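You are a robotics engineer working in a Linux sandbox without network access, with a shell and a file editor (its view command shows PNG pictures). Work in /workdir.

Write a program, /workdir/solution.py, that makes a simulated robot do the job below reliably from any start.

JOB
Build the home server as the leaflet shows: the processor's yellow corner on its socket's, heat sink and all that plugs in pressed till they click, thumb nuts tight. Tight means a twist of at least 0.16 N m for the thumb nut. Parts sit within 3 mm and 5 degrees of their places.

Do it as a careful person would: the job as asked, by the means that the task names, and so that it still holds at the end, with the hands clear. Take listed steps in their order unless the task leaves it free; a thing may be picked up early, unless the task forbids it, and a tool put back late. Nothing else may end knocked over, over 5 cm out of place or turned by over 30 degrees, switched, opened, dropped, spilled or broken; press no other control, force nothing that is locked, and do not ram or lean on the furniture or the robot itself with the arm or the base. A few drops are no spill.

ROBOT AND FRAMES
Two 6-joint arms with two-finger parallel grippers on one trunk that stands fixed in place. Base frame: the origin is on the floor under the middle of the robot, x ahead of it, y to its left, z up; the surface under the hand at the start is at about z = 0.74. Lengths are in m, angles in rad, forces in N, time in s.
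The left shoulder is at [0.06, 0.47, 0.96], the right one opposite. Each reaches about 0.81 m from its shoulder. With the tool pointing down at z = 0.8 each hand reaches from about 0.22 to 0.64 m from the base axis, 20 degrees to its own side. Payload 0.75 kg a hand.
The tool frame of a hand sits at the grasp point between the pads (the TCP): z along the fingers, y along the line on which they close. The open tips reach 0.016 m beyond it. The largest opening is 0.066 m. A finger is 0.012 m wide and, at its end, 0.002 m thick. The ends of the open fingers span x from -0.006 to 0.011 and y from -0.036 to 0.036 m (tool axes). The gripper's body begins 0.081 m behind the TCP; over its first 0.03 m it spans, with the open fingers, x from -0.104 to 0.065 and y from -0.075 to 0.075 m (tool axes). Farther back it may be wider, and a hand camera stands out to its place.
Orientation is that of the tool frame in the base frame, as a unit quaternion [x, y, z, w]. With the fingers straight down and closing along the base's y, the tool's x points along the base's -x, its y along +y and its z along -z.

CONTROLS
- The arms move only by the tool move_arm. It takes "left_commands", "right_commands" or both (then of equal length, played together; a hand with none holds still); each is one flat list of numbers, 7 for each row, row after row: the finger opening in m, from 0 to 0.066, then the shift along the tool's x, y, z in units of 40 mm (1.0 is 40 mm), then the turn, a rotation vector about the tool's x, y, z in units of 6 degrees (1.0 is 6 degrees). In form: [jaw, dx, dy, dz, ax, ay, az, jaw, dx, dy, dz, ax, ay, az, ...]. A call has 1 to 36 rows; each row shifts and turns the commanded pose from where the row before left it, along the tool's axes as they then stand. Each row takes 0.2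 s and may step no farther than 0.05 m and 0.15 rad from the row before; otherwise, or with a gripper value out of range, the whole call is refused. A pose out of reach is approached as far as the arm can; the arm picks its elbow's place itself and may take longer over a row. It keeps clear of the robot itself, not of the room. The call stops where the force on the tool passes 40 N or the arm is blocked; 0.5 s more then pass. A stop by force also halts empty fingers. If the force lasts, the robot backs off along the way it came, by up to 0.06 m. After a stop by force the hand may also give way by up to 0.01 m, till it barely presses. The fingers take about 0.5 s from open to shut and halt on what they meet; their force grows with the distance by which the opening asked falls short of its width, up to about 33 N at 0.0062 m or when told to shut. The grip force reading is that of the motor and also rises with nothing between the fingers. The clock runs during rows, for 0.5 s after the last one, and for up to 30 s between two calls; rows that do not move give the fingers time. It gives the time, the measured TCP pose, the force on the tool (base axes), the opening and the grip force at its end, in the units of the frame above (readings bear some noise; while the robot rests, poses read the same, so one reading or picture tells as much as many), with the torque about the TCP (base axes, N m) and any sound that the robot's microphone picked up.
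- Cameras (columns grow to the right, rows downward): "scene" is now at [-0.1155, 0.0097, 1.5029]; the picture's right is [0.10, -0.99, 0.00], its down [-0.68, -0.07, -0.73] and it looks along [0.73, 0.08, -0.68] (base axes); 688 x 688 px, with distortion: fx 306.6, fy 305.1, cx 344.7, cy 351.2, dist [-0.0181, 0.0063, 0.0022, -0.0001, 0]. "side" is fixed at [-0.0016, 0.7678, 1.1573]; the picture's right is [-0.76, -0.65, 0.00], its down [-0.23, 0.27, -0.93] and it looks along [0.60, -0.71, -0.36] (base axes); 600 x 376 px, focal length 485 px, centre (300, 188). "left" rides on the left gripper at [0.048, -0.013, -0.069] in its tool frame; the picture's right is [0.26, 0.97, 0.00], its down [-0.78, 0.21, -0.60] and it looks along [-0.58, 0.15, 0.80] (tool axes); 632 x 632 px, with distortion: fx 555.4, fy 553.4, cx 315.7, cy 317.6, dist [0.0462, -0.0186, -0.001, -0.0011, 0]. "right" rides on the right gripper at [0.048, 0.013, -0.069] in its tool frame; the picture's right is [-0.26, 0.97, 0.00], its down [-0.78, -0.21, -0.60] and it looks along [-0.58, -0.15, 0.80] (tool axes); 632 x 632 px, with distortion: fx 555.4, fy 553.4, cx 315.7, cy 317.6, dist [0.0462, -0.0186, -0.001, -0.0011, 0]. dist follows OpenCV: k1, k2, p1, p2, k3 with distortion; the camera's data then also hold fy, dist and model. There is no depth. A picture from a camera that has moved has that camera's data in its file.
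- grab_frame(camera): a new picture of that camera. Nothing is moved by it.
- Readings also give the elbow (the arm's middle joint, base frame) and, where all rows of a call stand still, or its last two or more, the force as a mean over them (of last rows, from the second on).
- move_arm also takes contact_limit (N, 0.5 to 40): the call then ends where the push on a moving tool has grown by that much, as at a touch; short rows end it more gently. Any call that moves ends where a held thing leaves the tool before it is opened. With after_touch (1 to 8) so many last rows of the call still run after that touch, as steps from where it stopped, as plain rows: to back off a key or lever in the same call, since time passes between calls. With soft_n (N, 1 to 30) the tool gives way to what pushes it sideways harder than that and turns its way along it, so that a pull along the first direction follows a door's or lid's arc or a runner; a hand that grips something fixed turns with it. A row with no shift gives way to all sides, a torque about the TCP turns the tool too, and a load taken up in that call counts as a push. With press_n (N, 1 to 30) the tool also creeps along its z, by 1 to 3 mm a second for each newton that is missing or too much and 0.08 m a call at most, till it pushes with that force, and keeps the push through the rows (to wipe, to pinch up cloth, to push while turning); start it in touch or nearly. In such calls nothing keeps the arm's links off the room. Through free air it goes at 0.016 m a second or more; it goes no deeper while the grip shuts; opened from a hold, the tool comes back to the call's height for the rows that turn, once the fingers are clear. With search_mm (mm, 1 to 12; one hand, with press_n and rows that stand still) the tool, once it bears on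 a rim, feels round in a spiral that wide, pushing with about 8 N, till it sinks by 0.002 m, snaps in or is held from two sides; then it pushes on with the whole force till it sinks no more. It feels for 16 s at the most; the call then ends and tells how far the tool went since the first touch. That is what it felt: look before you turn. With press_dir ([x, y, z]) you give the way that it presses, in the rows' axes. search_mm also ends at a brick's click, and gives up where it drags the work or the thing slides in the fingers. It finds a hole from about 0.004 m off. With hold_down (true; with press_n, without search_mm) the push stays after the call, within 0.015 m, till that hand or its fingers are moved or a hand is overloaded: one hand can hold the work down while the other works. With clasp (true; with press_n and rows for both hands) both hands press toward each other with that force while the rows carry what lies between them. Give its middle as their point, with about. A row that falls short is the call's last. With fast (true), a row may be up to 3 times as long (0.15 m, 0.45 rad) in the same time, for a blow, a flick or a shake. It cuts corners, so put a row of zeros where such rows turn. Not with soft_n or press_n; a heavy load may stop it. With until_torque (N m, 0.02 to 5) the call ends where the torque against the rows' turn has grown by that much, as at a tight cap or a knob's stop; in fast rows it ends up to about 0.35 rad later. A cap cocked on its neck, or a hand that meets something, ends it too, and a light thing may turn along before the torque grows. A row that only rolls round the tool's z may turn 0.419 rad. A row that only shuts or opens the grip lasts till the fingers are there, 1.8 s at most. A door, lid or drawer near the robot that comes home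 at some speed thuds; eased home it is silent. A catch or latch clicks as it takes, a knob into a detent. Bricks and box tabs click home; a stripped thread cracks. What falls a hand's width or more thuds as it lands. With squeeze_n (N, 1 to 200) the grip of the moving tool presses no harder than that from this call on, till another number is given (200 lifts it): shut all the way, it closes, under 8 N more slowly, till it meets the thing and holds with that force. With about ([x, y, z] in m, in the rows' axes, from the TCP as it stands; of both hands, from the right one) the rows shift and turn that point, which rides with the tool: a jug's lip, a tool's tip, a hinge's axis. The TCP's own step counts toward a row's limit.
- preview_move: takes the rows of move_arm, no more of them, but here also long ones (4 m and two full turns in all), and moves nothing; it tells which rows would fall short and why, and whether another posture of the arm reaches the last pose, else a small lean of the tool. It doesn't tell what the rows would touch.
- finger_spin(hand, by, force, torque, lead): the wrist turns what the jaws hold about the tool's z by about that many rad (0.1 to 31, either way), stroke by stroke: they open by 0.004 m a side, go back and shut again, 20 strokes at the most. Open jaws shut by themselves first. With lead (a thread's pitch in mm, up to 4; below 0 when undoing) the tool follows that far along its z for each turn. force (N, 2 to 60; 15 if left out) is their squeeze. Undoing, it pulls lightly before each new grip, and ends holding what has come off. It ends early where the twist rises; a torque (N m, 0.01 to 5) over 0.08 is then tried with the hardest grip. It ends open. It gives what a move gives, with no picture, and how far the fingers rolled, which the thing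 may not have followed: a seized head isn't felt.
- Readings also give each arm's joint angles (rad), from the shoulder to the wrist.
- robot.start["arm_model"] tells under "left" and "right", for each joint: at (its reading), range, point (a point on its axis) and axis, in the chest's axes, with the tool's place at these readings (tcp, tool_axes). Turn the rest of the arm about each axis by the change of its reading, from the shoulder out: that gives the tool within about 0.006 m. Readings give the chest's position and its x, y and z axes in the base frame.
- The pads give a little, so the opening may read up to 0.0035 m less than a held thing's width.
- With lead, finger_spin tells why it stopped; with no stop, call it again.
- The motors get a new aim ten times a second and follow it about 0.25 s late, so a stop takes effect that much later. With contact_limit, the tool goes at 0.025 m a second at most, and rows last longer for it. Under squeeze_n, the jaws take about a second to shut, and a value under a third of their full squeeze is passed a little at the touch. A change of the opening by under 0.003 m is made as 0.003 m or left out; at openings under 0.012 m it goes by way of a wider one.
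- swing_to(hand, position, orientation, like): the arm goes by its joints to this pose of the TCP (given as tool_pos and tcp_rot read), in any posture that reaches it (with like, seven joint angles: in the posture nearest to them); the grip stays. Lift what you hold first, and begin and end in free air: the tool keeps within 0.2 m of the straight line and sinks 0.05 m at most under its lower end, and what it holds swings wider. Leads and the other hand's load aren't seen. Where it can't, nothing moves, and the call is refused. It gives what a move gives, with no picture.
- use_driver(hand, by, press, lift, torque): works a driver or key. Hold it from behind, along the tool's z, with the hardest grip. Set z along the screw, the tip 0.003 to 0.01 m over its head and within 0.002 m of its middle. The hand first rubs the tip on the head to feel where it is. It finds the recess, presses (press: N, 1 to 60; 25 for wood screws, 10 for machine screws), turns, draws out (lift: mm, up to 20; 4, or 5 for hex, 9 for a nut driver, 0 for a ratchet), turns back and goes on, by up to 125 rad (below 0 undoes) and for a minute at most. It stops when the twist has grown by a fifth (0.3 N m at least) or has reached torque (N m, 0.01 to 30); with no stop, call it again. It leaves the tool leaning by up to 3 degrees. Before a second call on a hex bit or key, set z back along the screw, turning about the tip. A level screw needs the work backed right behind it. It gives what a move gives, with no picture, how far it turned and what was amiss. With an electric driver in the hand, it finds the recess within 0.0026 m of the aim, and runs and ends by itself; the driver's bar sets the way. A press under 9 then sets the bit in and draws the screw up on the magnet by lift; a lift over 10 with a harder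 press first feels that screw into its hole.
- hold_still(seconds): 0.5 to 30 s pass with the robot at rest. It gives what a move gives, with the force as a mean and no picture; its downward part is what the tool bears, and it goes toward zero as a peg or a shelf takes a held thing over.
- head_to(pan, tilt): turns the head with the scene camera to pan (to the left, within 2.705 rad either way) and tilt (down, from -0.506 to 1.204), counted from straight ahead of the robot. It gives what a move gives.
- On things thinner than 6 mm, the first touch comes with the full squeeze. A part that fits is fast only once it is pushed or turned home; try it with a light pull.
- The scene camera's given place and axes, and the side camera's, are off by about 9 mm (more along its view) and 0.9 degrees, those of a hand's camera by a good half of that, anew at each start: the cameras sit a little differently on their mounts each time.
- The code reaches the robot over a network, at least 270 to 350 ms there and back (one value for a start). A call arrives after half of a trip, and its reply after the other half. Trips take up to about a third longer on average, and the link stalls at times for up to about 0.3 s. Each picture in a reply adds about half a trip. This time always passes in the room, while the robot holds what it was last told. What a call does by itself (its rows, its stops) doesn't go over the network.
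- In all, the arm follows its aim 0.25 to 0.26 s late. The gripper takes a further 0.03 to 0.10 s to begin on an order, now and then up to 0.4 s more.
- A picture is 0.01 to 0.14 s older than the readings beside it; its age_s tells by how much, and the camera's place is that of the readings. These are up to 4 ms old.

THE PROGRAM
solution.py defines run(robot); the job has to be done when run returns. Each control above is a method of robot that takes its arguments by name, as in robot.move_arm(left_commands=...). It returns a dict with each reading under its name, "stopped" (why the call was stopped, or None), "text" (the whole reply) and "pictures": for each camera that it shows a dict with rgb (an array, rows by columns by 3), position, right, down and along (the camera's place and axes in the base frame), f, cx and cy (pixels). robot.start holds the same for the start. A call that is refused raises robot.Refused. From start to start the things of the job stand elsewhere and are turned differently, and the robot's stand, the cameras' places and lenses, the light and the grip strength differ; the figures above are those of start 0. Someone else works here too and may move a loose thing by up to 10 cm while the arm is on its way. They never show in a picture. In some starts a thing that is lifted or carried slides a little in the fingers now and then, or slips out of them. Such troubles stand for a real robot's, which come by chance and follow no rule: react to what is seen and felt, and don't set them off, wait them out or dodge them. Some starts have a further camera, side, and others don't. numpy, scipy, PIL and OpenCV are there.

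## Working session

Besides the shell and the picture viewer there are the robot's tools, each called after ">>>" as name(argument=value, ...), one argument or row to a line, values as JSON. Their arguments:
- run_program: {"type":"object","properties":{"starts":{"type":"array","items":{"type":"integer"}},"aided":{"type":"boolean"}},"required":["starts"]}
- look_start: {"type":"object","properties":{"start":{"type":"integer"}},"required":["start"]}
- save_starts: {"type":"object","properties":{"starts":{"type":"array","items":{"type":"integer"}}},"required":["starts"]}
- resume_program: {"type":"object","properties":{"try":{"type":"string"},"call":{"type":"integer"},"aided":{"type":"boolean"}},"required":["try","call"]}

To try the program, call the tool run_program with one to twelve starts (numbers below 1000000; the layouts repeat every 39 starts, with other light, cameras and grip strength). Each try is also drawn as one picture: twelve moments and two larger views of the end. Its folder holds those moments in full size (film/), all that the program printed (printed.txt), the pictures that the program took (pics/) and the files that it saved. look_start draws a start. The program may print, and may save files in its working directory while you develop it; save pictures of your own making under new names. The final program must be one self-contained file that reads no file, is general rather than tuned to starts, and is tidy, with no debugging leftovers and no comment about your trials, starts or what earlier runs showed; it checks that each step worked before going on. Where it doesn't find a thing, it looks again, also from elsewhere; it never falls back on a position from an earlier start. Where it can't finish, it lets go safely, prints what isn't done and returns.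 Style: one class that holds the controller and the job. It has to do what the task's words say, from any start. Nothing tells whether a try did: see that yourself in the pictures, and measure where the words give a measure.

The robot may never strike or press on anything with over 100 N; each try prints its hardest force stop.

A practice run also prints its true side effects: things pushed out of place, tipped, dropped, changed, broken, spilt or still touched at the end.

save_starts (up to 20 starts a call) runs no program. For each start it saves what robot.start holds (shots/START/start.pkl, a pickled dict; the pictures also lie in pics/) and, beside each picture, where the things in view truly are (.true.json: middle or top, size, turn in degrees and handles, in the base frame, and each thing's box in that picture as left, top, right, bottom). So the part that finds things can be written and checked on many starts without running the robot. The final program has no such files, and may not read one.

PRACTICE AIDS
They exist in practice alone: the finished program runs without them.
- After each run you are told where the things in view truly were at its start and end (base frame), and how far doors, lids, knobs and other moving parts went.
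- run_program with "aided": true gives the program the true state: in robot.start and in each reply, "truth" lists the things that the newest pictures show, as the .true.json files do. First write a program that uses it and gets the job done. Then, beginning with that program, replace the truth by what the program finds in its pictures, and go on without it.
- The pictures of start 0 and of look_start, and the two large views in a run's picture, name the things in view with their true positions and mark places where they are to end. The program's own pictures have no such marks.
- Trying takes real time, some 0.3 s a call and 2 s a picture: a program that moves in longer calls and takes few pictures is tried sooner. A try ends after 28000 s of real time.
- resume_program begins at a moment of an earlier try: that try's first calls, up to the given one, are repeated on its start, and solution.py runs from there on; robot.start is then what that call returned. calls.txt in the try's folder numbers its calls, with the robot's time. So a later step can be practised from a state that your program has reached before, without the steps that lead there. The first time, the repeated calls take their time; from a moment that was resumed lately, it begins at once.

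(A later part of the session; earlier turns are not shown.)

```bash
cd /workdir && cat src/30_models.py
```

```text
# ---------------------------------------------------------------- the things' shapes (mm; X right, Y away, Z up)

TABLE, WOOD, HOLDER = (135, 150, 155), (190, 165, 115), (170, 145, 100)
BLACK, GREY, GOLD, COPPER = (42, 44, 46), (75, 75, 80), (190, 150, 50), (195, 120, 60)
SHINY = (np.nan,) * 3  # may show in any colour
GLASS = (0.7, 0.76, 0.82)  # lets this share of the colour behind it through
SIGNS = (-1, 1)
POSTS = {"far left": (-102, 82), "near left": (-102, -82), "far right": (102, 82), "near right": (102, -82)}
SOCKET = (-52, -40)
YELLOW_CORNER = np.array([-14, -14, 4]) * MM


def block(x, y, z, colour, trust=1.0, is_round=False):
    return {"low": np.array([min(x), min(y), min(z)], float), "high": np.array([max(x), max(y), max(z)], float),
            "colour": colour, "trust": trust, "round": is_round, "shade": 0.62}


def slab(x, y, half_x, half_y, z, colour, trust=1.0):
    return block((x - half_x, x + half_x), (y - half_y, y + half_y), z, colour, trust)


def rod(x, y, radius, z, colour, trust=1.0):
    return block((x - radius, x + radius), (y - radius, y + radius), z, colour, trust, True)


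def moved(blocks, by):
    return [{**b, "low": b["low"] + by, "high": b["high"] + by} for b in blocks]


def guides(x, y, half_x, half_y, depth, wall, z, colour, trust=1.0):
    """The two U-shaped guides that take a card's ends."""
    blocks = []
    for end in SIGNS:
        outer = y + end * half_y
        blocks.append(block((x - half_x, x + half_x), (outer, outer - end * wall), z, colour, trust))
        blocks += [block((x + s * half_x, x + s * (half_x - wall)), (outer, outer - end * depth), z, colour, trust)
                   for s in SIGNS]
    return blocks


def card(thick, long, tall, tongue, colour, tray, slot, mouth):
    half = long / 2
    blocks = [slab(0, 0, thick / 2, half, (5.8, tall), colour), block((-0.9, 0.9), tongue, (0, 5.8), GOLD, 0.4),
              block((-thick / 2 - 0.1, thick / 2 + 0.1), (-half - 0.1, 8.5 - half), (tall - 8.5, tall + 0.1), GREY)]
    return {"kind": "card", "blocks": blocks, "size": (thick, long, tall), "on": "parts tray",
            "home": (*tray, 5), "seat": (*slot, 16.5), "mouth": mouth, "entry": mouth - 21.5}


def tube(post, across):
    return {"kind": "tube", "size": (14, 14, 118), "on": "cover tray", "home": (across, 108, 4),
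            "blocks": [rod(0, 0, 7.1, (1, 118), (60, 60, 62)), rod(0, 0, 7.1, (0, 1), (60, 60, 62), 3),
                       rod(0, 0, 3.4, (117, 118.05), (10, 10, 10))],
            "seat": (*POSTS[post], 8), "entry": 132}


def nut(post, tray):
    return {"kind": "nut", "size": (24, 24, 14), "on": "parts tray", "home": (*tray, 4),
            "blocks": [{**rod(0, 0, 12.25, (4.2, 14), (205, 160, 35)), "shade": np.nan},
                       rod(0, 0, 8, (0, 4.2), GOLD, 0), rod(0, 0, 3.3, (13, 14.05), (60, 38, 10))],
            "seat": (*POSTS[post], 130), "entry": 10}


PARTS = {
    "processor": {
        "kind": "processor", "size": (36, 36, 4), "on": "parts tray", "home": (85, 5, 16), "seat": (*SOCKET, 21),
        "entry": 3, "blocks": [slab(0, 0, 18, 18, (0, 4), (182, 187, 192))]},
    "heat sink": {
        "kind": "heat sink", "size": (50, 50, 30), "on": "parts tray", "home": (-70, -95, 4), "seat": (*SOCKET, 26),
        "entry": 11,
        "blocks": [slab(0, 0, 25, 25, (0, 5), (60, 36, 18)), slab(0, 0, 38, 7, (0, 4), COPPER, 2),
                   *(rod(s * 32, 0, 2.8, (3, 4.05), (70, 70, 45), 2) for s in SIGNS),
                   *({**slab(3.5 * k, 0, 0.5, 25, (5, 30), COPPER, 1 if abs(k) == 7 else 0.15), "shade": 0.3}
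                     for k in range(-7, 8))]},
    "first memory module": card(5, 68, 35, (-29, 29), (110, 70, 150), (-95, 5), (8, -40), 32),
    "second memory module": card(5, 68, 35, (-29, 29), (110, 70, 150), (-55, 5), (35, -40), 32),
    "controller card": card(5, 62, 65, (-26, -4), (205, 208, 200), (25, 5), (72, 41), 36),
    "network card": card(5, 62, 60, (-26, -4), (55, 140, 140), (-15, 5), (64, -40), 36),
    "boot stick": {
        "kind": "stick", "size": (8, 18, 41), "on": "parts tray", "home": (85, 100, 4.5), "seat": (-76, 41, 16.5),
        "entry": 7.5,
        "blocks": [slab(0, 0, 3.9, 8.9, (8, 41), (215, 120, 55)), slab(0, 0, 1.5, 4.3, (0, 8), SHINY, 0.4)]},
    "grey drive": card(7, 70, 105, (-29, 4), (165, 168, 172), (-55, 100), (39, 41), 52),
    "blue drive": card(7, 70, 105, (-29, 4), (70, 100, 185), (25, 100), (11, 41), 52),
    "yellow drive": card(7, 70, 105, (-29, 4), (215, 185, 55), (-95, 100), (-17, 41), 52),
    "red drive": card(7, 70, 105, (-29, 4), (190, 70, 70), (-15, 100), (-45, 41), 52),
    **{f"{post} spacer tube": tube(post, across) for post, across in zip(POSTS, (-90, 30, -30, 90))},
    "clear cover": {
        "kind": "cover", "size": (230, 190, 26), "on": "cover tray", "home": (0, -40, 18), "seat": (0, 0, 126),
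        "entry": 14,
        "blocks": [slab(0, 0, 115, 95, (3.7, 4), GLASS), slab(0, 0, 34, 6.4, (4, 26), SHINY, 2),
                   *(rod(x, y, 3.9, (3, 4.05), SHINY) for x, y in POSTS.values())]},
    **{f"{post} thumb nut": nut(post, tray) for post, tray in (("far right", (85, -115)), ("near right", (85, -60)),
                                                               ("near left", (25, -115)), ("far left", (25, -60)))},
}
TRAYS = ("parts tray", "cover tray")
CARDS = [part for part in PARTS.values() if part["kind"] == "card"]


def chassis_blocks():
    x, y = SOCKET
    blocks = [slab(0, 0, 115, 95, (0, 8), GREY), slab(0, 0, 93, 83, (14, 16.1), (60, 135, 90)),
              slab(x, y, 21.5, 21.5, (16, 21), GREY), slab(-76, 41, 4.6, 7.6, (16, 24.2), SHINY, 0.5)]
    blocks += [rod(*post, 2.9, (8, 140), SHINY, 0.6) for post in POSTS.values()]
    blocks += [rod(x + s * 32, y, 2, (16, 37), SHINY, 0.5) for s in SIGNS]
    for s, t in itertools.product(SIGNS, SIGNS):
        blocks += [block((x + s * 21.5, x + s * a), (y + t * 21.5, y + t * b), (21, 24), GREY)
                   for a, b in ((19.4, 11), (11, 19.4))]
    for part in CARDS:
        (thick, long, _), (x, y, _) = part["size"], part["seat"]
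        blocks += guides(x, y, thick / 2 + 3.3, long / 2 + 3.35, 7, 2, (16, part["mouth"]), BLACK)
        blocks.append(slab(x, y, thick / 2 + 0.3, long / 2 + 1, (16, 22), BLACK))
    return blocks


def tray_blocks():
    return [slab(0, 0, 128, 148, (0, 4), WOOD, 0),
            *(slab(s * 128.25, 0, 1.75, 144, (0, 12), WOOD, 0.5) for s in SIGNS),
            *(slab(0, s * 148.25, 124, 1.75, (0, 12), WOOD, 0.5) for s in SIGNS)]


def holder_blocks():
    blocks = [slab(85, 5, 14, 14, (4, 16), HOLDER, 0.2), slab(85, 100, 7, 11, (4, 12), HOLDER, 0.2)]
    for part in CARDS:
        (thick, long, _), (x, y, _) = part["size"], part["home"]
        blocks += guides(x, y, thick / 2 + 5, long / 2 + 5, 10, 4.6, (4, 23.7), HOLDER, 0.5)
    return blocks


def rack_blocks():
    rails = [slab(0, -40 + s * 50, 100, 5, (4, 18), WOOD, 0.3) for s in SIGNS]
    return rails + [rod(*part["home"][:2], 2.7, (4, 37), WOOD, 0) for part in PARTS.values() if part["kind"] == "tube"]


SHAPES = {"chassis": chassis_blocks(), "parts tray": tray_blocks() + holder_blocks(),
          "cover tray": tray_blocks() + rack_blocks(),
          **{name: part["blocks"] for name, part in PARTS.items()}}

STAND = [block((100, 190), (-400, 400), (780, 835), GREY)]

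# A finger's sections, from the tip back: z, x from, x to, and how far its two faces lie outside the opening.
FINGER = np.array([(16, -0.2, 7.8, 0, 1.8), (-36, -26, 18.5, 4, 24), (-42, -28, 24, 4.5, 25),
                   (-47, -29, 27, 5, 25), (-52, -29, 28, 5.5, 25), (-57, -25, 24, 6, 25)])


def hand_blocks(side, gap):
    """The gripper, its two cameras and the wrist in the tool's frame, with the fingers gap (m) apart."""
    blocks = [block((-29, 23), (-75, 75), (-75, -96), GREY, 0), block((-35, 33), (-75, 75), (-96, -101), GREY, 0),
              slab(44, -16 if side == "left" else 16, 23, 17, (-70, -95), GREY, 0),
              block((-108, -30), (-22, 22), (-96, -136), GREY, 0), slab(-3, 0, 33, 30, (-101, -230), GREY, 0)]
    for front, back in itertools.pairwise((16, 11, 5, -3, -12, -24, -40, -75)):
        low, high, _, thick = (np.interp(-max(back, -52), -FINGER[:, 0], column) for column in FINGER[:, 1:].T)
        blocks += [block((low, high), (s * gap / MM / 2, s * (gap / MM / 2 + thick)), (front, back), GREY, 0)
                   for s in SIGNS]
    return blocks


def bounds(blocks):
    return np.array([b["low"] for b in blocks]) * MM, np.array([b["high"] for b in blocks]) * MM


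def skin(blocks, spacing=6.0):
    """Points on the blocks' sides and tops."""
    points = []
    for b in blocks:
        counts = np.maximum(np.ceil((b["high"] - b["low"]) / spacing).astype(int), 1) + 1
        share = np.stack(np.meshgrid(*(np.linspace(0, 1, n) for n in counts)), -1).reshape(-1, 3)
        share = share[(share[:, :2] % 1 == 0).any(1) | (share[:, 2] == 1)]
        if b["round"]:
            away = share[:, :2] - 0.5
            share[:, :2] = 0.5 + away * np.minimum(1, 0.5 / np.maximum(np.linalg.norm(away, axis=1), 1e-6))[:, None]
        points.append(b["low"] + share * (b["high"] - b["low"]))
    points = np.concatenate(points)
    return points[np.unique(np.round(points / 2), axis=0, return_index=True)[1]] * MM


def room_around(boxes, pose, points, far=0.03):
    """How far (up to far) the points are from the boxes and the boxes' corners from the table; negative inside."""
    low, high = boxes
    lowest = pose[2, 3] + np.minimum(low * pose[2, :3], high * pose[2, :3]).sum(1).min()
    near = carry(inv(pose), points[points[:, 2] > lowest - far]).astype(np.float32)
    near = near[((near > low.min(0) - far) & (near < high.max(0) + far)).all(1)][:, None]
    if not len(near):
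        return min(far, lowest - TABLE_Z)
    outside = np.maximum(low.astype(np.float32) - near, near - high.astype(np.float32))
    distance = np.sqrt((np.maximum(outside, 0) ** 2).sum(2)) + np.minimum(outside.max(2), 0)
    return min(far, lowest - TABLE_Z, float(distance.min()))


def grip_at(point, heading, tilt):
    """The tool's pose with the middle of its tips' ends at point (mm), leaning by tilt towards heading (degrees)."""
    axes = rot("z", heading * DEG) @ rot("y", -tilt * DEG) @ DOWN
    return frame((np.array(point, float) - axes @ (3, 0, 16)) * MM, axes)


def grips_of(name, at_home):
    """The ways to hold a part: the tool's pose in its frame, the width between the pads, and a cost.

    At home the processor lies on a pedestal, which lets the fingertips reach past its underside."""
    kind, (across, long, tall) = PARTS[name]["kind"], PARTS[name]["size"]
    grips = []
    if kind == "card":
        depth = 17 if tall < 40 else 22
        for heading, tilt, along in itertools.product((90, -90), range(0, 41, 8), (-12, -6, 0, 6, 12)):
            ahead = along + np.sign(heading) * depth / 2 * np.tan(tilt * DEG)
            grips.append((grip_at((0, ahead, tall - depth), heading, tilt), across, tilt / 60 + abs(along) / 50))
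    elif kind == "tube":
        grips = [(grip_at((13 * np.sin(tilt * DEG), 0, tall - 26 + tilt / 8), 0, tilt), across, tilt / 120)
                 for tilt in range(0, 61, 6)]
    elif kind == "cover":
        grips = [(grip_at((8 * np.tan(tilt * DEG), 0, 8), 0, tilt), 12.8, tilt / 60) for tilt in range(0, 37, 6)]
    elif kind == "nut":
        grips = [(frame((0, 0, 0.019), DOWN), across, 0)]
        grips += [(grip_at((tilt / 10, 0, 3 + tilt / 14), 0, tilt), across, 0.7 + tilt / 40) for tilt in (8, 16)]
    else:
        low = {"processor": 0.5 - 3.5 * at_home, "heat sink": 12, "stick": 24}[kind]
        for heading, tilt in itertools.product((0, 90, 180, 270), range(0, 25, 6)):
            width = across if heading % 180 else long
            grips.append((grip_at((0, 0, low + 4 * np.sin(tilt * DEG)), heading, tilt), width, tilt / 60))
    return [(pose, width * MM, cost) for pose, width, cost in grips]


def handles_of(name):
    """The ways to hold the chassis by a post, or a tray by its outer rim, so as to slide it; each with a cost."""
    grips = []
    if name != "chassis":
        outward, stances = -1 if name == "parts tray" else 1, ((0, 0), (10, 0), (15, 0), (30, 0), (0, 20))
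        for along, heading, (tilt, lean) in itertools.product(range(-80, 101, 5), (90, -90), stances):
            rim = frame(np.array([outward * 128.25, along, 6 + lean / 40]) * MM, rot("y", outward * lean * DEG))
            grips.append((rim @ grip_at((0, 0, 4 * np.sin(tilt * DEG)), heading, tilt),
                          abs(along - 10) / 70 + tilt / 90 + lean / 10))
        return grips
    for (x, y), heading, tilt in itertools.product(POSTS.values(), range(0, 360, 20), (0, 25, 40, 55)):
        ahead = rot("z", heading * DEG)[:, 0] * (9 * np.sin(tilt * DEG) + 2 * (tilt > 0))
        grips.append((grip_at(ahead + (x, y, 58 - tilt / 4), heading, tilt), abs(tilt - 25) / 100))
    return grips


def inner_rim(tray, sign):
    """How far (y) a tray reaches towards the middle from the left (sign 1) or the right (sign -1)."""
    return sign * (sign * carry(tray, [(s * 0.13, t * 0.15, 0) for s in SIGNS for t in SIGNS])[:, 1]).min()


def kind_of(name):
    return PARTS[name]["kind"] if name in PARTS else name


def hand_for(name):
    """The hand that fits a part: the one beside its tray or, for a nut, beside its post."""
    on_right = PARTS[name]["seat"][0] > 0 if kind_of(name) == "nut" else PARTS[name]["on"] == "cover tray"
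    return SIDES[on_right]


def turns_of(name):
    """The turns about its upright axis that leave a part the same."""
    count = {"tube": 24, "nut": 12, "cover": 2}.get(kind_of(name), 1)
    return [frame(axes=rot("z", 2 * np.pi * k / count)) for k in range(count)]
```

```bash
cd /workdir && cat src/40_vision.py
```

```text
# ---------------------------------------------------------------- seeing

def camera_pose(pic):
    u, _, vt = np.linalg.svd(np.c_[pic["right"], pic["down"], pic["along"]])
    return frame(pic["position"], u @ vt)


def pixels(pic, points):
    """Where points, given in the camera's frame, show in its picture."""
    depth = np.maximum(points[..., 2], 1e-3)
    x, y = np.clip(points[..., 0] / depth, -2, 2), np.clip(points[..., 1] / depth, -2, 2)
    k1, k2, p1, p2, k3 = pic.get("dist", np.zeros(5))
    r2 = np.minimum(x * x + y * y, 2.5)
    gain = 1 + r2 * (k1 + r2 * (k2 + r2 * k3))
    u = x * gain + 2 * p1 * x * y + p2 * (r2 + 2 * x * x)
    v = y * gain + p1 * (r2 + 2 * y * y) + 2 * p2 * x * y
    return np.stack([pic["f"] * u + pic["cx"], pic.get("fy", pic["f"]) * v + pic["cy"]], -1)


def sight_lines(pic, uv):
    lens = np.array([[pic["f"], 0, pic["cx"]], [0, pic.get("fy", pic["f"]), pic["cy"]], [0, 0, 1]])
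    flat = cv2.undistortPoints(np.asarray(uv, float).reshape(-1, 1, 2), lens,
                               np.asarray(pic.get("dist", np.zeros(5)), float)).reshape(-1, 2)
    return np.c_[flat, np.ones(len(flat))]


def finger_mask(pic, eye, gap):
    """Is 1 where the fingers show in a hand's picture; eye is the camera's pose in the tool's frame."""
    mask = np.zeros(pic["rgb"].shape[:2], np.uint8)
    for sign, sections in itertools.product(SIGNS, (FINGER[:2], FINGER[1:])):
        corners = [(x, sign * (gap / MM / 2 + t), z) for z, *sizes in sections for x in sizes[:2] for t in sizes[2:]]
        corners = carry(inv(eye), np.array(corners) * MM)
        share = np.linspace(0, 1, 9)[:, None, None, None]
        points = (corners[:, None] * share + corners * (1 - share)).reshape(-1, 3)
        points = points[points[:, 2] > 0.003]
        cv2.fillConvexPoly(mask, cv2.convexHull(pixels(pic, points).astype(np.int32)), 1)
    return mask


def solid(blocks, spacing=2.5):
    """A rigid model of boxes and upright rods, with points along the edges that are to be matched."""
    low, high = bounds(blocks)
    model = {"low": low, "high": high, "round": np.array([b["round"] for b in blocks]),
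             "colour": np.array([b["colour"] for b in blocks], float),
             "trust": np.array([b["trust"] for b in blocks], float), "shade": np.array([b["shade"] for b in blocks]),
             "spacing": spacing}
    size = (model["high"] - model["low"]) / MM
    which, share, along = [], [], []
    for k in np.flatnonzero(model["trust"] > 0):
        if model["round"][k]:
            count = max(10, int(np.pi * size[k, 0] / spacing))
            a = np.arange(count) * 2 * np.pi / count
            for level in (0, 1):
                which.append(np.full(count, k))
                share.append(np.c_[0.5 + 0.5 * np.cos(a), 0.5 + 0.5 * np.sin(a), np.full(count, level)])
                along.append(np.c_[-np.sin(a), np.cos(a), np.zeros(count)])
            continue
        for axis in range(3):
            count = int(size[k, axis] / spacing / (1 + size[k, axis] / 150) + 0.4)
            for corner in ((0, 0), (0, 1), (1, 0), (1, 1)) if count else ():
                row = np.insert(np.tile(np.array(corner, float), (count, 1)), axis,
                                (np.arange(count) + 0.5) / count, 1)
                which.append(np.full(count, k))
                share.append(row)
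                along.append(np.tile(np.eye(3)[axis], (count, 1)))
    model["edges"] = [np.concatenate(part) for part in (which, share, along)] if which else None
    return model


def trace(scene, lines):
    """Depth and colour of what the sight lines meet first; scene lists (model, its pose in the camera)."""
    depth = np.full(len(lines), np.inf)
    colour = np.tile(np.array(TABLE, float), (len(lines), 1))
    for model, pose in scene:
        eye = inv(pose)[:3, 3].astype(np.float32)
        way = (lines @ pose[:3, :3]).astype(np.float32)
        way[np.abs(way) < 1e-7] = 1e-7
        ends = (np.stack([model["low"].min(0), model["high"].max(0)])[:, None] - eye) / way
        some = np.flatnonzero(ends.min(0).max(1) < ends.max(0).min(1))
        if not len(some):
            continue
        way = way[some]
        low, high = (model["low"] - eye).astype(np.float32), (model["high"] - eye).astype(np.float32)
        enter, leave = [], []
        for axis in range(3):
            a, b = low[:, axis] / way[:, axis, None], high[:, axis] / way[:, axis, None]
            enter.append(np.minimum(a, b))
            leave.append(np.maximum(a, b))
        side_in, side_out = np.maximum(enter[0], enter[1]), np.minimum(leave[0], leave[1])
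        rods = model["round"]
        if rods.any():
            middle, radius = (low[rods, :2] + high[rods, :2]) / 2, (high[rods, 0] - low[rods, 0]) / 2
            square = (way[:, :2] ** 2).sum(1)[:, None]
            miss = way[:, :1] * middle[:, 1] - way[:, 1:2] * middle[:, 0]
            room = radius ** 2 * square - miss ** 2
            half, nearest = np.sqrt(np.maximum(room, 0)) / square, way[:, :2] @ middle.T / square
            side_in[:, rods], side_out[:, rods] = np.where(room > 0, nearest - half, np.inf), nearest + half
        first = np.maximum(side_in, enter[2])
        first[(first >= np.minimum(side_out, leave[2])) | (first < 0.005)] = np.inf
        k = first.argmin(1)
        rows = np.arange(len(k))
        front = first[rows, k] < depth[some]
        from_above = (enter[2][rows, k] >= side_in[rows, k]) & (way[:, 2] < 0)
        depth[some[front]] = first[rows, k][front]
        paint = model["colour"][k] * np.where(from_above, 1.0, model["shade"][k])[:, None]
        colour[some[front]] = np.where(paint < 1, paint * colour[some], paint)[front]
    return depth, colour


def outline(pic, model, pose, others=(), most=900):
    """The model's edge points that should show, each with its normal and the colour step across it."""
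    which, share, along = model["edges"]
    eye = inv(pose)[:3, 3]
    for k in np.flatnonzero(model["round"] & (model["trust"] > 0)):
        size = model["high"][k] - model["low"][k]
        count = int(size[2] / MM / model["spacing"] / 1.5)
        away = eye[:2] - (model["low"][k, :2] + size[:2] / 2)
        if count and norm(away) > size[0]:
            for side in (-1, 1):
                a = np.arctan2(away[1], away[0]) + side * np.arccos(size[0] / 2 / norm(away))
                rim = np.tile([0.5 + 0.5 * np.cos(a), 0.5 + 0.5 * np.sin(a)], (count, 1))
                which = np.r_[which, np.full(count, k)]
                share = np.r_[share, np.c_[rim, (np.arange(count) + 0.5) / count]]
                along = np.r_[along, np.tile([0.0, 0.0, 1.0], (count, 1))]
    points = model["low"][which] + share * (model["high"] - model["low"])[which]
    seen = carry(pose, points)
    uv = pixels(pic, seen)
    height, width = pic["rgb"].shape[:2]
    keep = (seen[:, 2] > 0.02) & (uv > 4).all(1) & (uv[:, 0] < width - 5) & (uv[:, 1] < height - 5)
    if "hidden" in pic:
        at = np.clip(uv.astype(int), 0, [width - 1, height - 1])
        keep &= pic["hidden"][at[:, 1], at[:, 0]] == 0
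    keep = np.flatnonzero(keep)
    if len(keep) > 3 * most:
        keep = keep[np.random.default_rng(0).permutation(len(keep))[:3 * most]]
    which, share, points, seen, uv = which[keep], share[keep], points[keep], seen[keep], uv[keep]
    step = pixels(pic, seen + 1e-4 * along[keep] @ pose[:3, :3].T) - uv
    normal = np.c_[step[:, 1], -step[:, 0]] / np.maximum(np.linalg.norm(step, axis=1), 1e-9)[:, None]
    line, aside = seen / seen[:, 2:], np.c_[normal / pic["f"], np.zeros(len(uv))]
    scene = [*others, (model, pose)]
    depth, colour = trace(scene, np.r_[line - 1.3 * aside, line + 1.3 * aside])
    depth, colour = depth.reshape(2, -1), colour.reshape(2, -1, 3)
    gap = (depth - seen[:, 2]) / seen[:, 2]
    change = colour[1] - colour[0]
    shiny = np.isnan(change[:, 0])
    strength = np.where(shiny, 60, np.linalg.norm(np.nan_to_num(change), axis=1))
    free = trace(scene, line)[0] > seen[:, 2] * 0.994
    good = np.flatnonzero(free & (gap.min(0) > -0.03) & (np.abs(gap).min(0) < 0.05) & (strength > 15))
    weight = model["trust"][which] * np.minimum(strength / 60, 1) * np.where(share[:, 2] == 1, 1, 0.5)
    return {"points": points[good], "normal": normal[good], "uv": uv[good], "shiny": shiny[good],
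            "change": np.nan_to_num(change[good]) / strength[good, None], "weight": weight[good],
            "line": 27 * which[good] + ((share[good] > 0.01).astype(int) + (share[good] > 0.99)) @ [9, 3, 1]}


def smooth(pic, blur):
    """The picture, blurred and brought to a common brightness."""
    key = ("smooth", blur)
    if key not in pic:
        image = cv2.GaussianBlur(pic["rgb"].astype(np.float32), (0, 0), blur)
        pic[key] = image * (170 / max(float(np.percentile(image[::8, ::8], 92)), 40))
    return pic[key]


def edge_response(steps, edges):
    """How well colour steps (edges by places by 3) agree with those that the model expects."""
    size = np.linalg.norm(steps, axis=-1)
    agree = (steps * edges["change"][:, None]).sum(-1)
    agree = agree - 0.4 * np.sqrt(np.maximum(size ** 2 - agree ** 2, 0))
    return np.maximum(np.where(edges["shiny"][:, None], 0.8 * size, agree), 0)


def candidates(pic, edges, reach, blur):
    """Offsets along each normal at which the picture has a fitting edge, and their worth (0 to 1)."""
    ticks = np.arange(-reach - 2, reach + 3, dtype=np.float32)
    at = (edges["uv"][:, None] + ticks[None, :, None] * edges["normal"][:, None]).astype(np.float32)
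    tangent = (edges["normal"][:, None, ::-1] * [1, -1]).astype(np.float32)
    image = smooth(pic, blur)
    values = sum(cv2.remap(image, at + k * tangent, None, cv2.INTER_LINEAR, borderMode=cv2.BORDER_REPLICATE)
                 for k in (-1.5, 0, 1.5)) / 3
    response = edge_response((values[:, 2:] - values[:, :-2]) / 2, edges)
    before, here, after = response[:, :-2], response[:, 1:-1], response[:, 2:]
    peak = (here > before) & (here >= after)
    offset = ticks[2:-2] + np.where(peak, (after - before) / np.maximum(4 * here - 2 * before - 2 * after, 1e-6), 0)
    return offset, peak * here ** 2 / (here ** 2 + (4.0 / max(blur, 1)) ** 2)


def pixel_rates(pic, pose, edges):
    """How far each edge point moves along its normal for a small twist of the model in its own frame."""
    seen = carry(pose, edges["points"])
    n = edges["normal"] * pic["f"] / seen[:, 2:]
    push = np.c_[n, -(n * seen[:, :2]).sum(1) / seen[:, 2]] @ pose[:3, :3]
    return np.c_[push, np.cross(edges["points"], push)]


def fit(pic, model, guess, doubt, others=(), reaches=(8, 4, 2), start=None):
    """Draws a model onto the picture's edges, from start or from the guess, whose errors have the covariance doubt.

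    The points of one edge share that edge's error, so a long edge counts little more than a short one.
    Gives the pose in the camera, the information that the picture holds on it, and the share of edges found."""
    pose, belief = guess if start is None else start, np.linalg.inv(doubt)
    found = {"pose": pose, "info": np.zeros((6, 6)), "share": 0.0, "count": 0}
    for reach in reaches:
        edges = outline(pic, model, pose, others)
        if len(edges["uv"]) < 8:
            return found
        offset, worth = candidates(pic, edges, reach + 1, 0.8 if reach < 6 else 1.3)
        rates = pixel_rates(pic, pose, edges)
        drift, move = untwist(inv(guess) @ pose), np.zeros(6)
        shared = 0.25 ** 2 + (0.15 * MM * pic["f"] / carry(pose, edges["points"])[:, 2]) ** 2
        for spread in np.geomspace(max(reach / 2, 0.7), max(reach / 6, 0.6), 6):
            near = worth * np.exp(-0.5 * ((offset - (rates @ move)[:, None]) / spread) ** 2)
            total = near.sum(1)
            aim = (near * offset).sum(1) / np.maximum(total, 1e-9)
            weight = edges["weight"] * total / (total + 0.25) / (1.5 * spread) ** 2
            weight /= 1 + shared * np.bincount(edges["line"], weight)[edges["line"]]
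            info = rates.T @ (weight[:, None] * rates)
            move = np.linalg.solve(info + belief, rates.T @ (weight * aim) - belief @ drift)
        pose = pose @ twist(move)
        hit = (worth * (np.abs(offset - (rates @ move)[:, None]) < 1.2)).max(1)
        found = {"pose": pose, "info": info, "count": float(hit @ edges["weight"]), "edges": edges, "hit": hit,
                 "share": float(hit @ edges["weight"] / edges["weight"].sum())}
    return found


def gradients(pic, blur):
    key = ("gradients", blur)
    if key not in pic:
        image = smooth(pic, blur)
        pic[key] = np.stack([cv2.Sobel(image, -1, *order, ksize=3) / 8 for order in ((1, 0), (0, 1))], 2)
    return pic[key]


def sample(edges, count):
    few = np.random.default_rng(1).permutation(len(edges["uv"]))[:count]
    return {key: value[few] for key, value in edges.items()}


def agreement(pic, edges, uv, blur):
    """The share of edges found with the edge points put at uv (edges by guesses by 2), for each guess."""
    height, width = pic["rgb"].shape[:2]
    at = np.clip(np.rint(uv).astype(np.int32), 0, [width - 1, height - 1])
    both = gradients(pic, blur)[at[..., 1], at[..., 0]]
    normal = edges["normal"].astype(np.float32)[:, None, :, None]
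    across = both[:, :, 0] * normal[:, :, 0] + both[:, :, 1] * normal[:, :, 1]
    lengthwise = both[:, :, 0] * normal[:, :, 1] - both[:, :, 1] * normal[:, :, 0]
    response = np.maximum(edge_response(across, edges) - 0.7 * np.linalg.norm(lengthwise, axis=-1), 0)
    return edges["weight"] @ (response / (response + 8.0 / blur)) / edges["weight"].sum()


def seek(pic, model, pose, doubt, others=(), tries=2500, keep=3):
    """Like fit, for a guess that may be many pixels off: tries poses drawn from the doubt and fits the best."""
    edges = outline(pic, model, pose, others)
    if len(edges["uv"]) < 8:
        return fit(pic, model, pose, doubt, others)
    random, edges = np.random.default_rng(1), sample(edges, 140)
    root = np.linalg.cholesky(doubt)
    base = pixels(pic, carry(pose, edges["points"]))
    rates = np.stack([pixels(pic, carry(pose @ twist(0.05 * column), edges["points"])) - base
                      for column in root.T], 1) / 0.05
    spread = np.sqrt((rates ** 2).sum(1).mean())
    if spread < 2.5:
        return fit(pic, model, pose, doubt, others)
    draws, shrink = random.standard_normal((tries, 6)) * 1.15, 1.0
    draws[0] = 0
    for blur in [b for b in (6.0, 3.5) if b < spread / 2.5] + [2.0]:
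        score = agreement(pic, edges, base[:, None] + np.einsum("gk,ekc->egc", draws, rates), blur)
        best = draws[np.argsort(0.002 * (draws ** 2).sum(1) - score)[:25]]
        shrink = min(shrink * 0.6, 1.5 * blur / spread)
        draws = np.repeat(best, tries // 50, 0) + shrink * random.standard_normal((25 * (tries // 50), 6))
        draws[:25] = best
    starts = []
    for draw in best:
        if len(starts) < keep and all(np.abs(np.einsum("k,ekc->ec", draw - s, rates)).mean() > 2.5 for s in starts):
            starts.append(draw)
    fits = [fit(pic, model, pose, doubt, others, (8, 3), pose @ twist(root @ draw)) for draw in starts]
    winner = max(fits, key=lambda found: found["share"])
    return fit(pic, model, pose, doubt, others, (3, 2), winner["pose"])


def scan(pic, model, camera, around, radius, swing, keep=4):
    """The likeliest poses of a thing that stands within radius of the pose around, turned by up to swing."""
    size = norm(model["high"].max(0)[:2] - model["low"].min(0)[:2]) / 2
    scale = pic["f"] / norm(carry(camera, around[:3, 3]))
    blur = round(max(size * scale / 20, radius * scale / 40, 2.5), 1)
    step = 1.4 * blur / scale
    poses = [around @ frame(axes=rot("z", yaw))
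             for yaw in np.linspace(-swing, swing, 2 * int(swing * size / step / 1.3 + 1) + 1)]
    for level, count, most in ((1, int(radius / step), 8 * keep), (2, 3, keep)):
        shifts = np.array([(x, y, 0) for x, y in itertools.product(range(-count, count + 1), repeat=2)
                           if np.hypot(x, y) <= count]) @ around[:3, :3].T * step / level
        options = []
        for pose in poses:
            edges = sample(outline(pic, model, camera @ pose, most=150 * level), 130 * level)
            if len(edges["uv"]) >= 8:
                seen = carry(camera @ pose, edges["points"])[:, None] + shifts @ camera[:3, :3].T
                score = agreement(pic, edges, pixels(pic, seen.astype(np.float32)), blur / level)
                options += [(score[k], shifted(pose, shifts[k])) for k in np.argsort(-score)[:5]]
        best = []
        for _, pose in sorted(options, key=lambda option: -option[0]):
            if len(best) < most and all(norm(apart(pose, rival) * [1, 1, 1, 0, 0, size]) > 2 * step for rival in best):
                best.append(pose)
        poses = [pose @ frame(axes=rot("z", k * 0.6 * step / size)) for pose in best for k in (-1, 0, 1)]
    return best, step
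```

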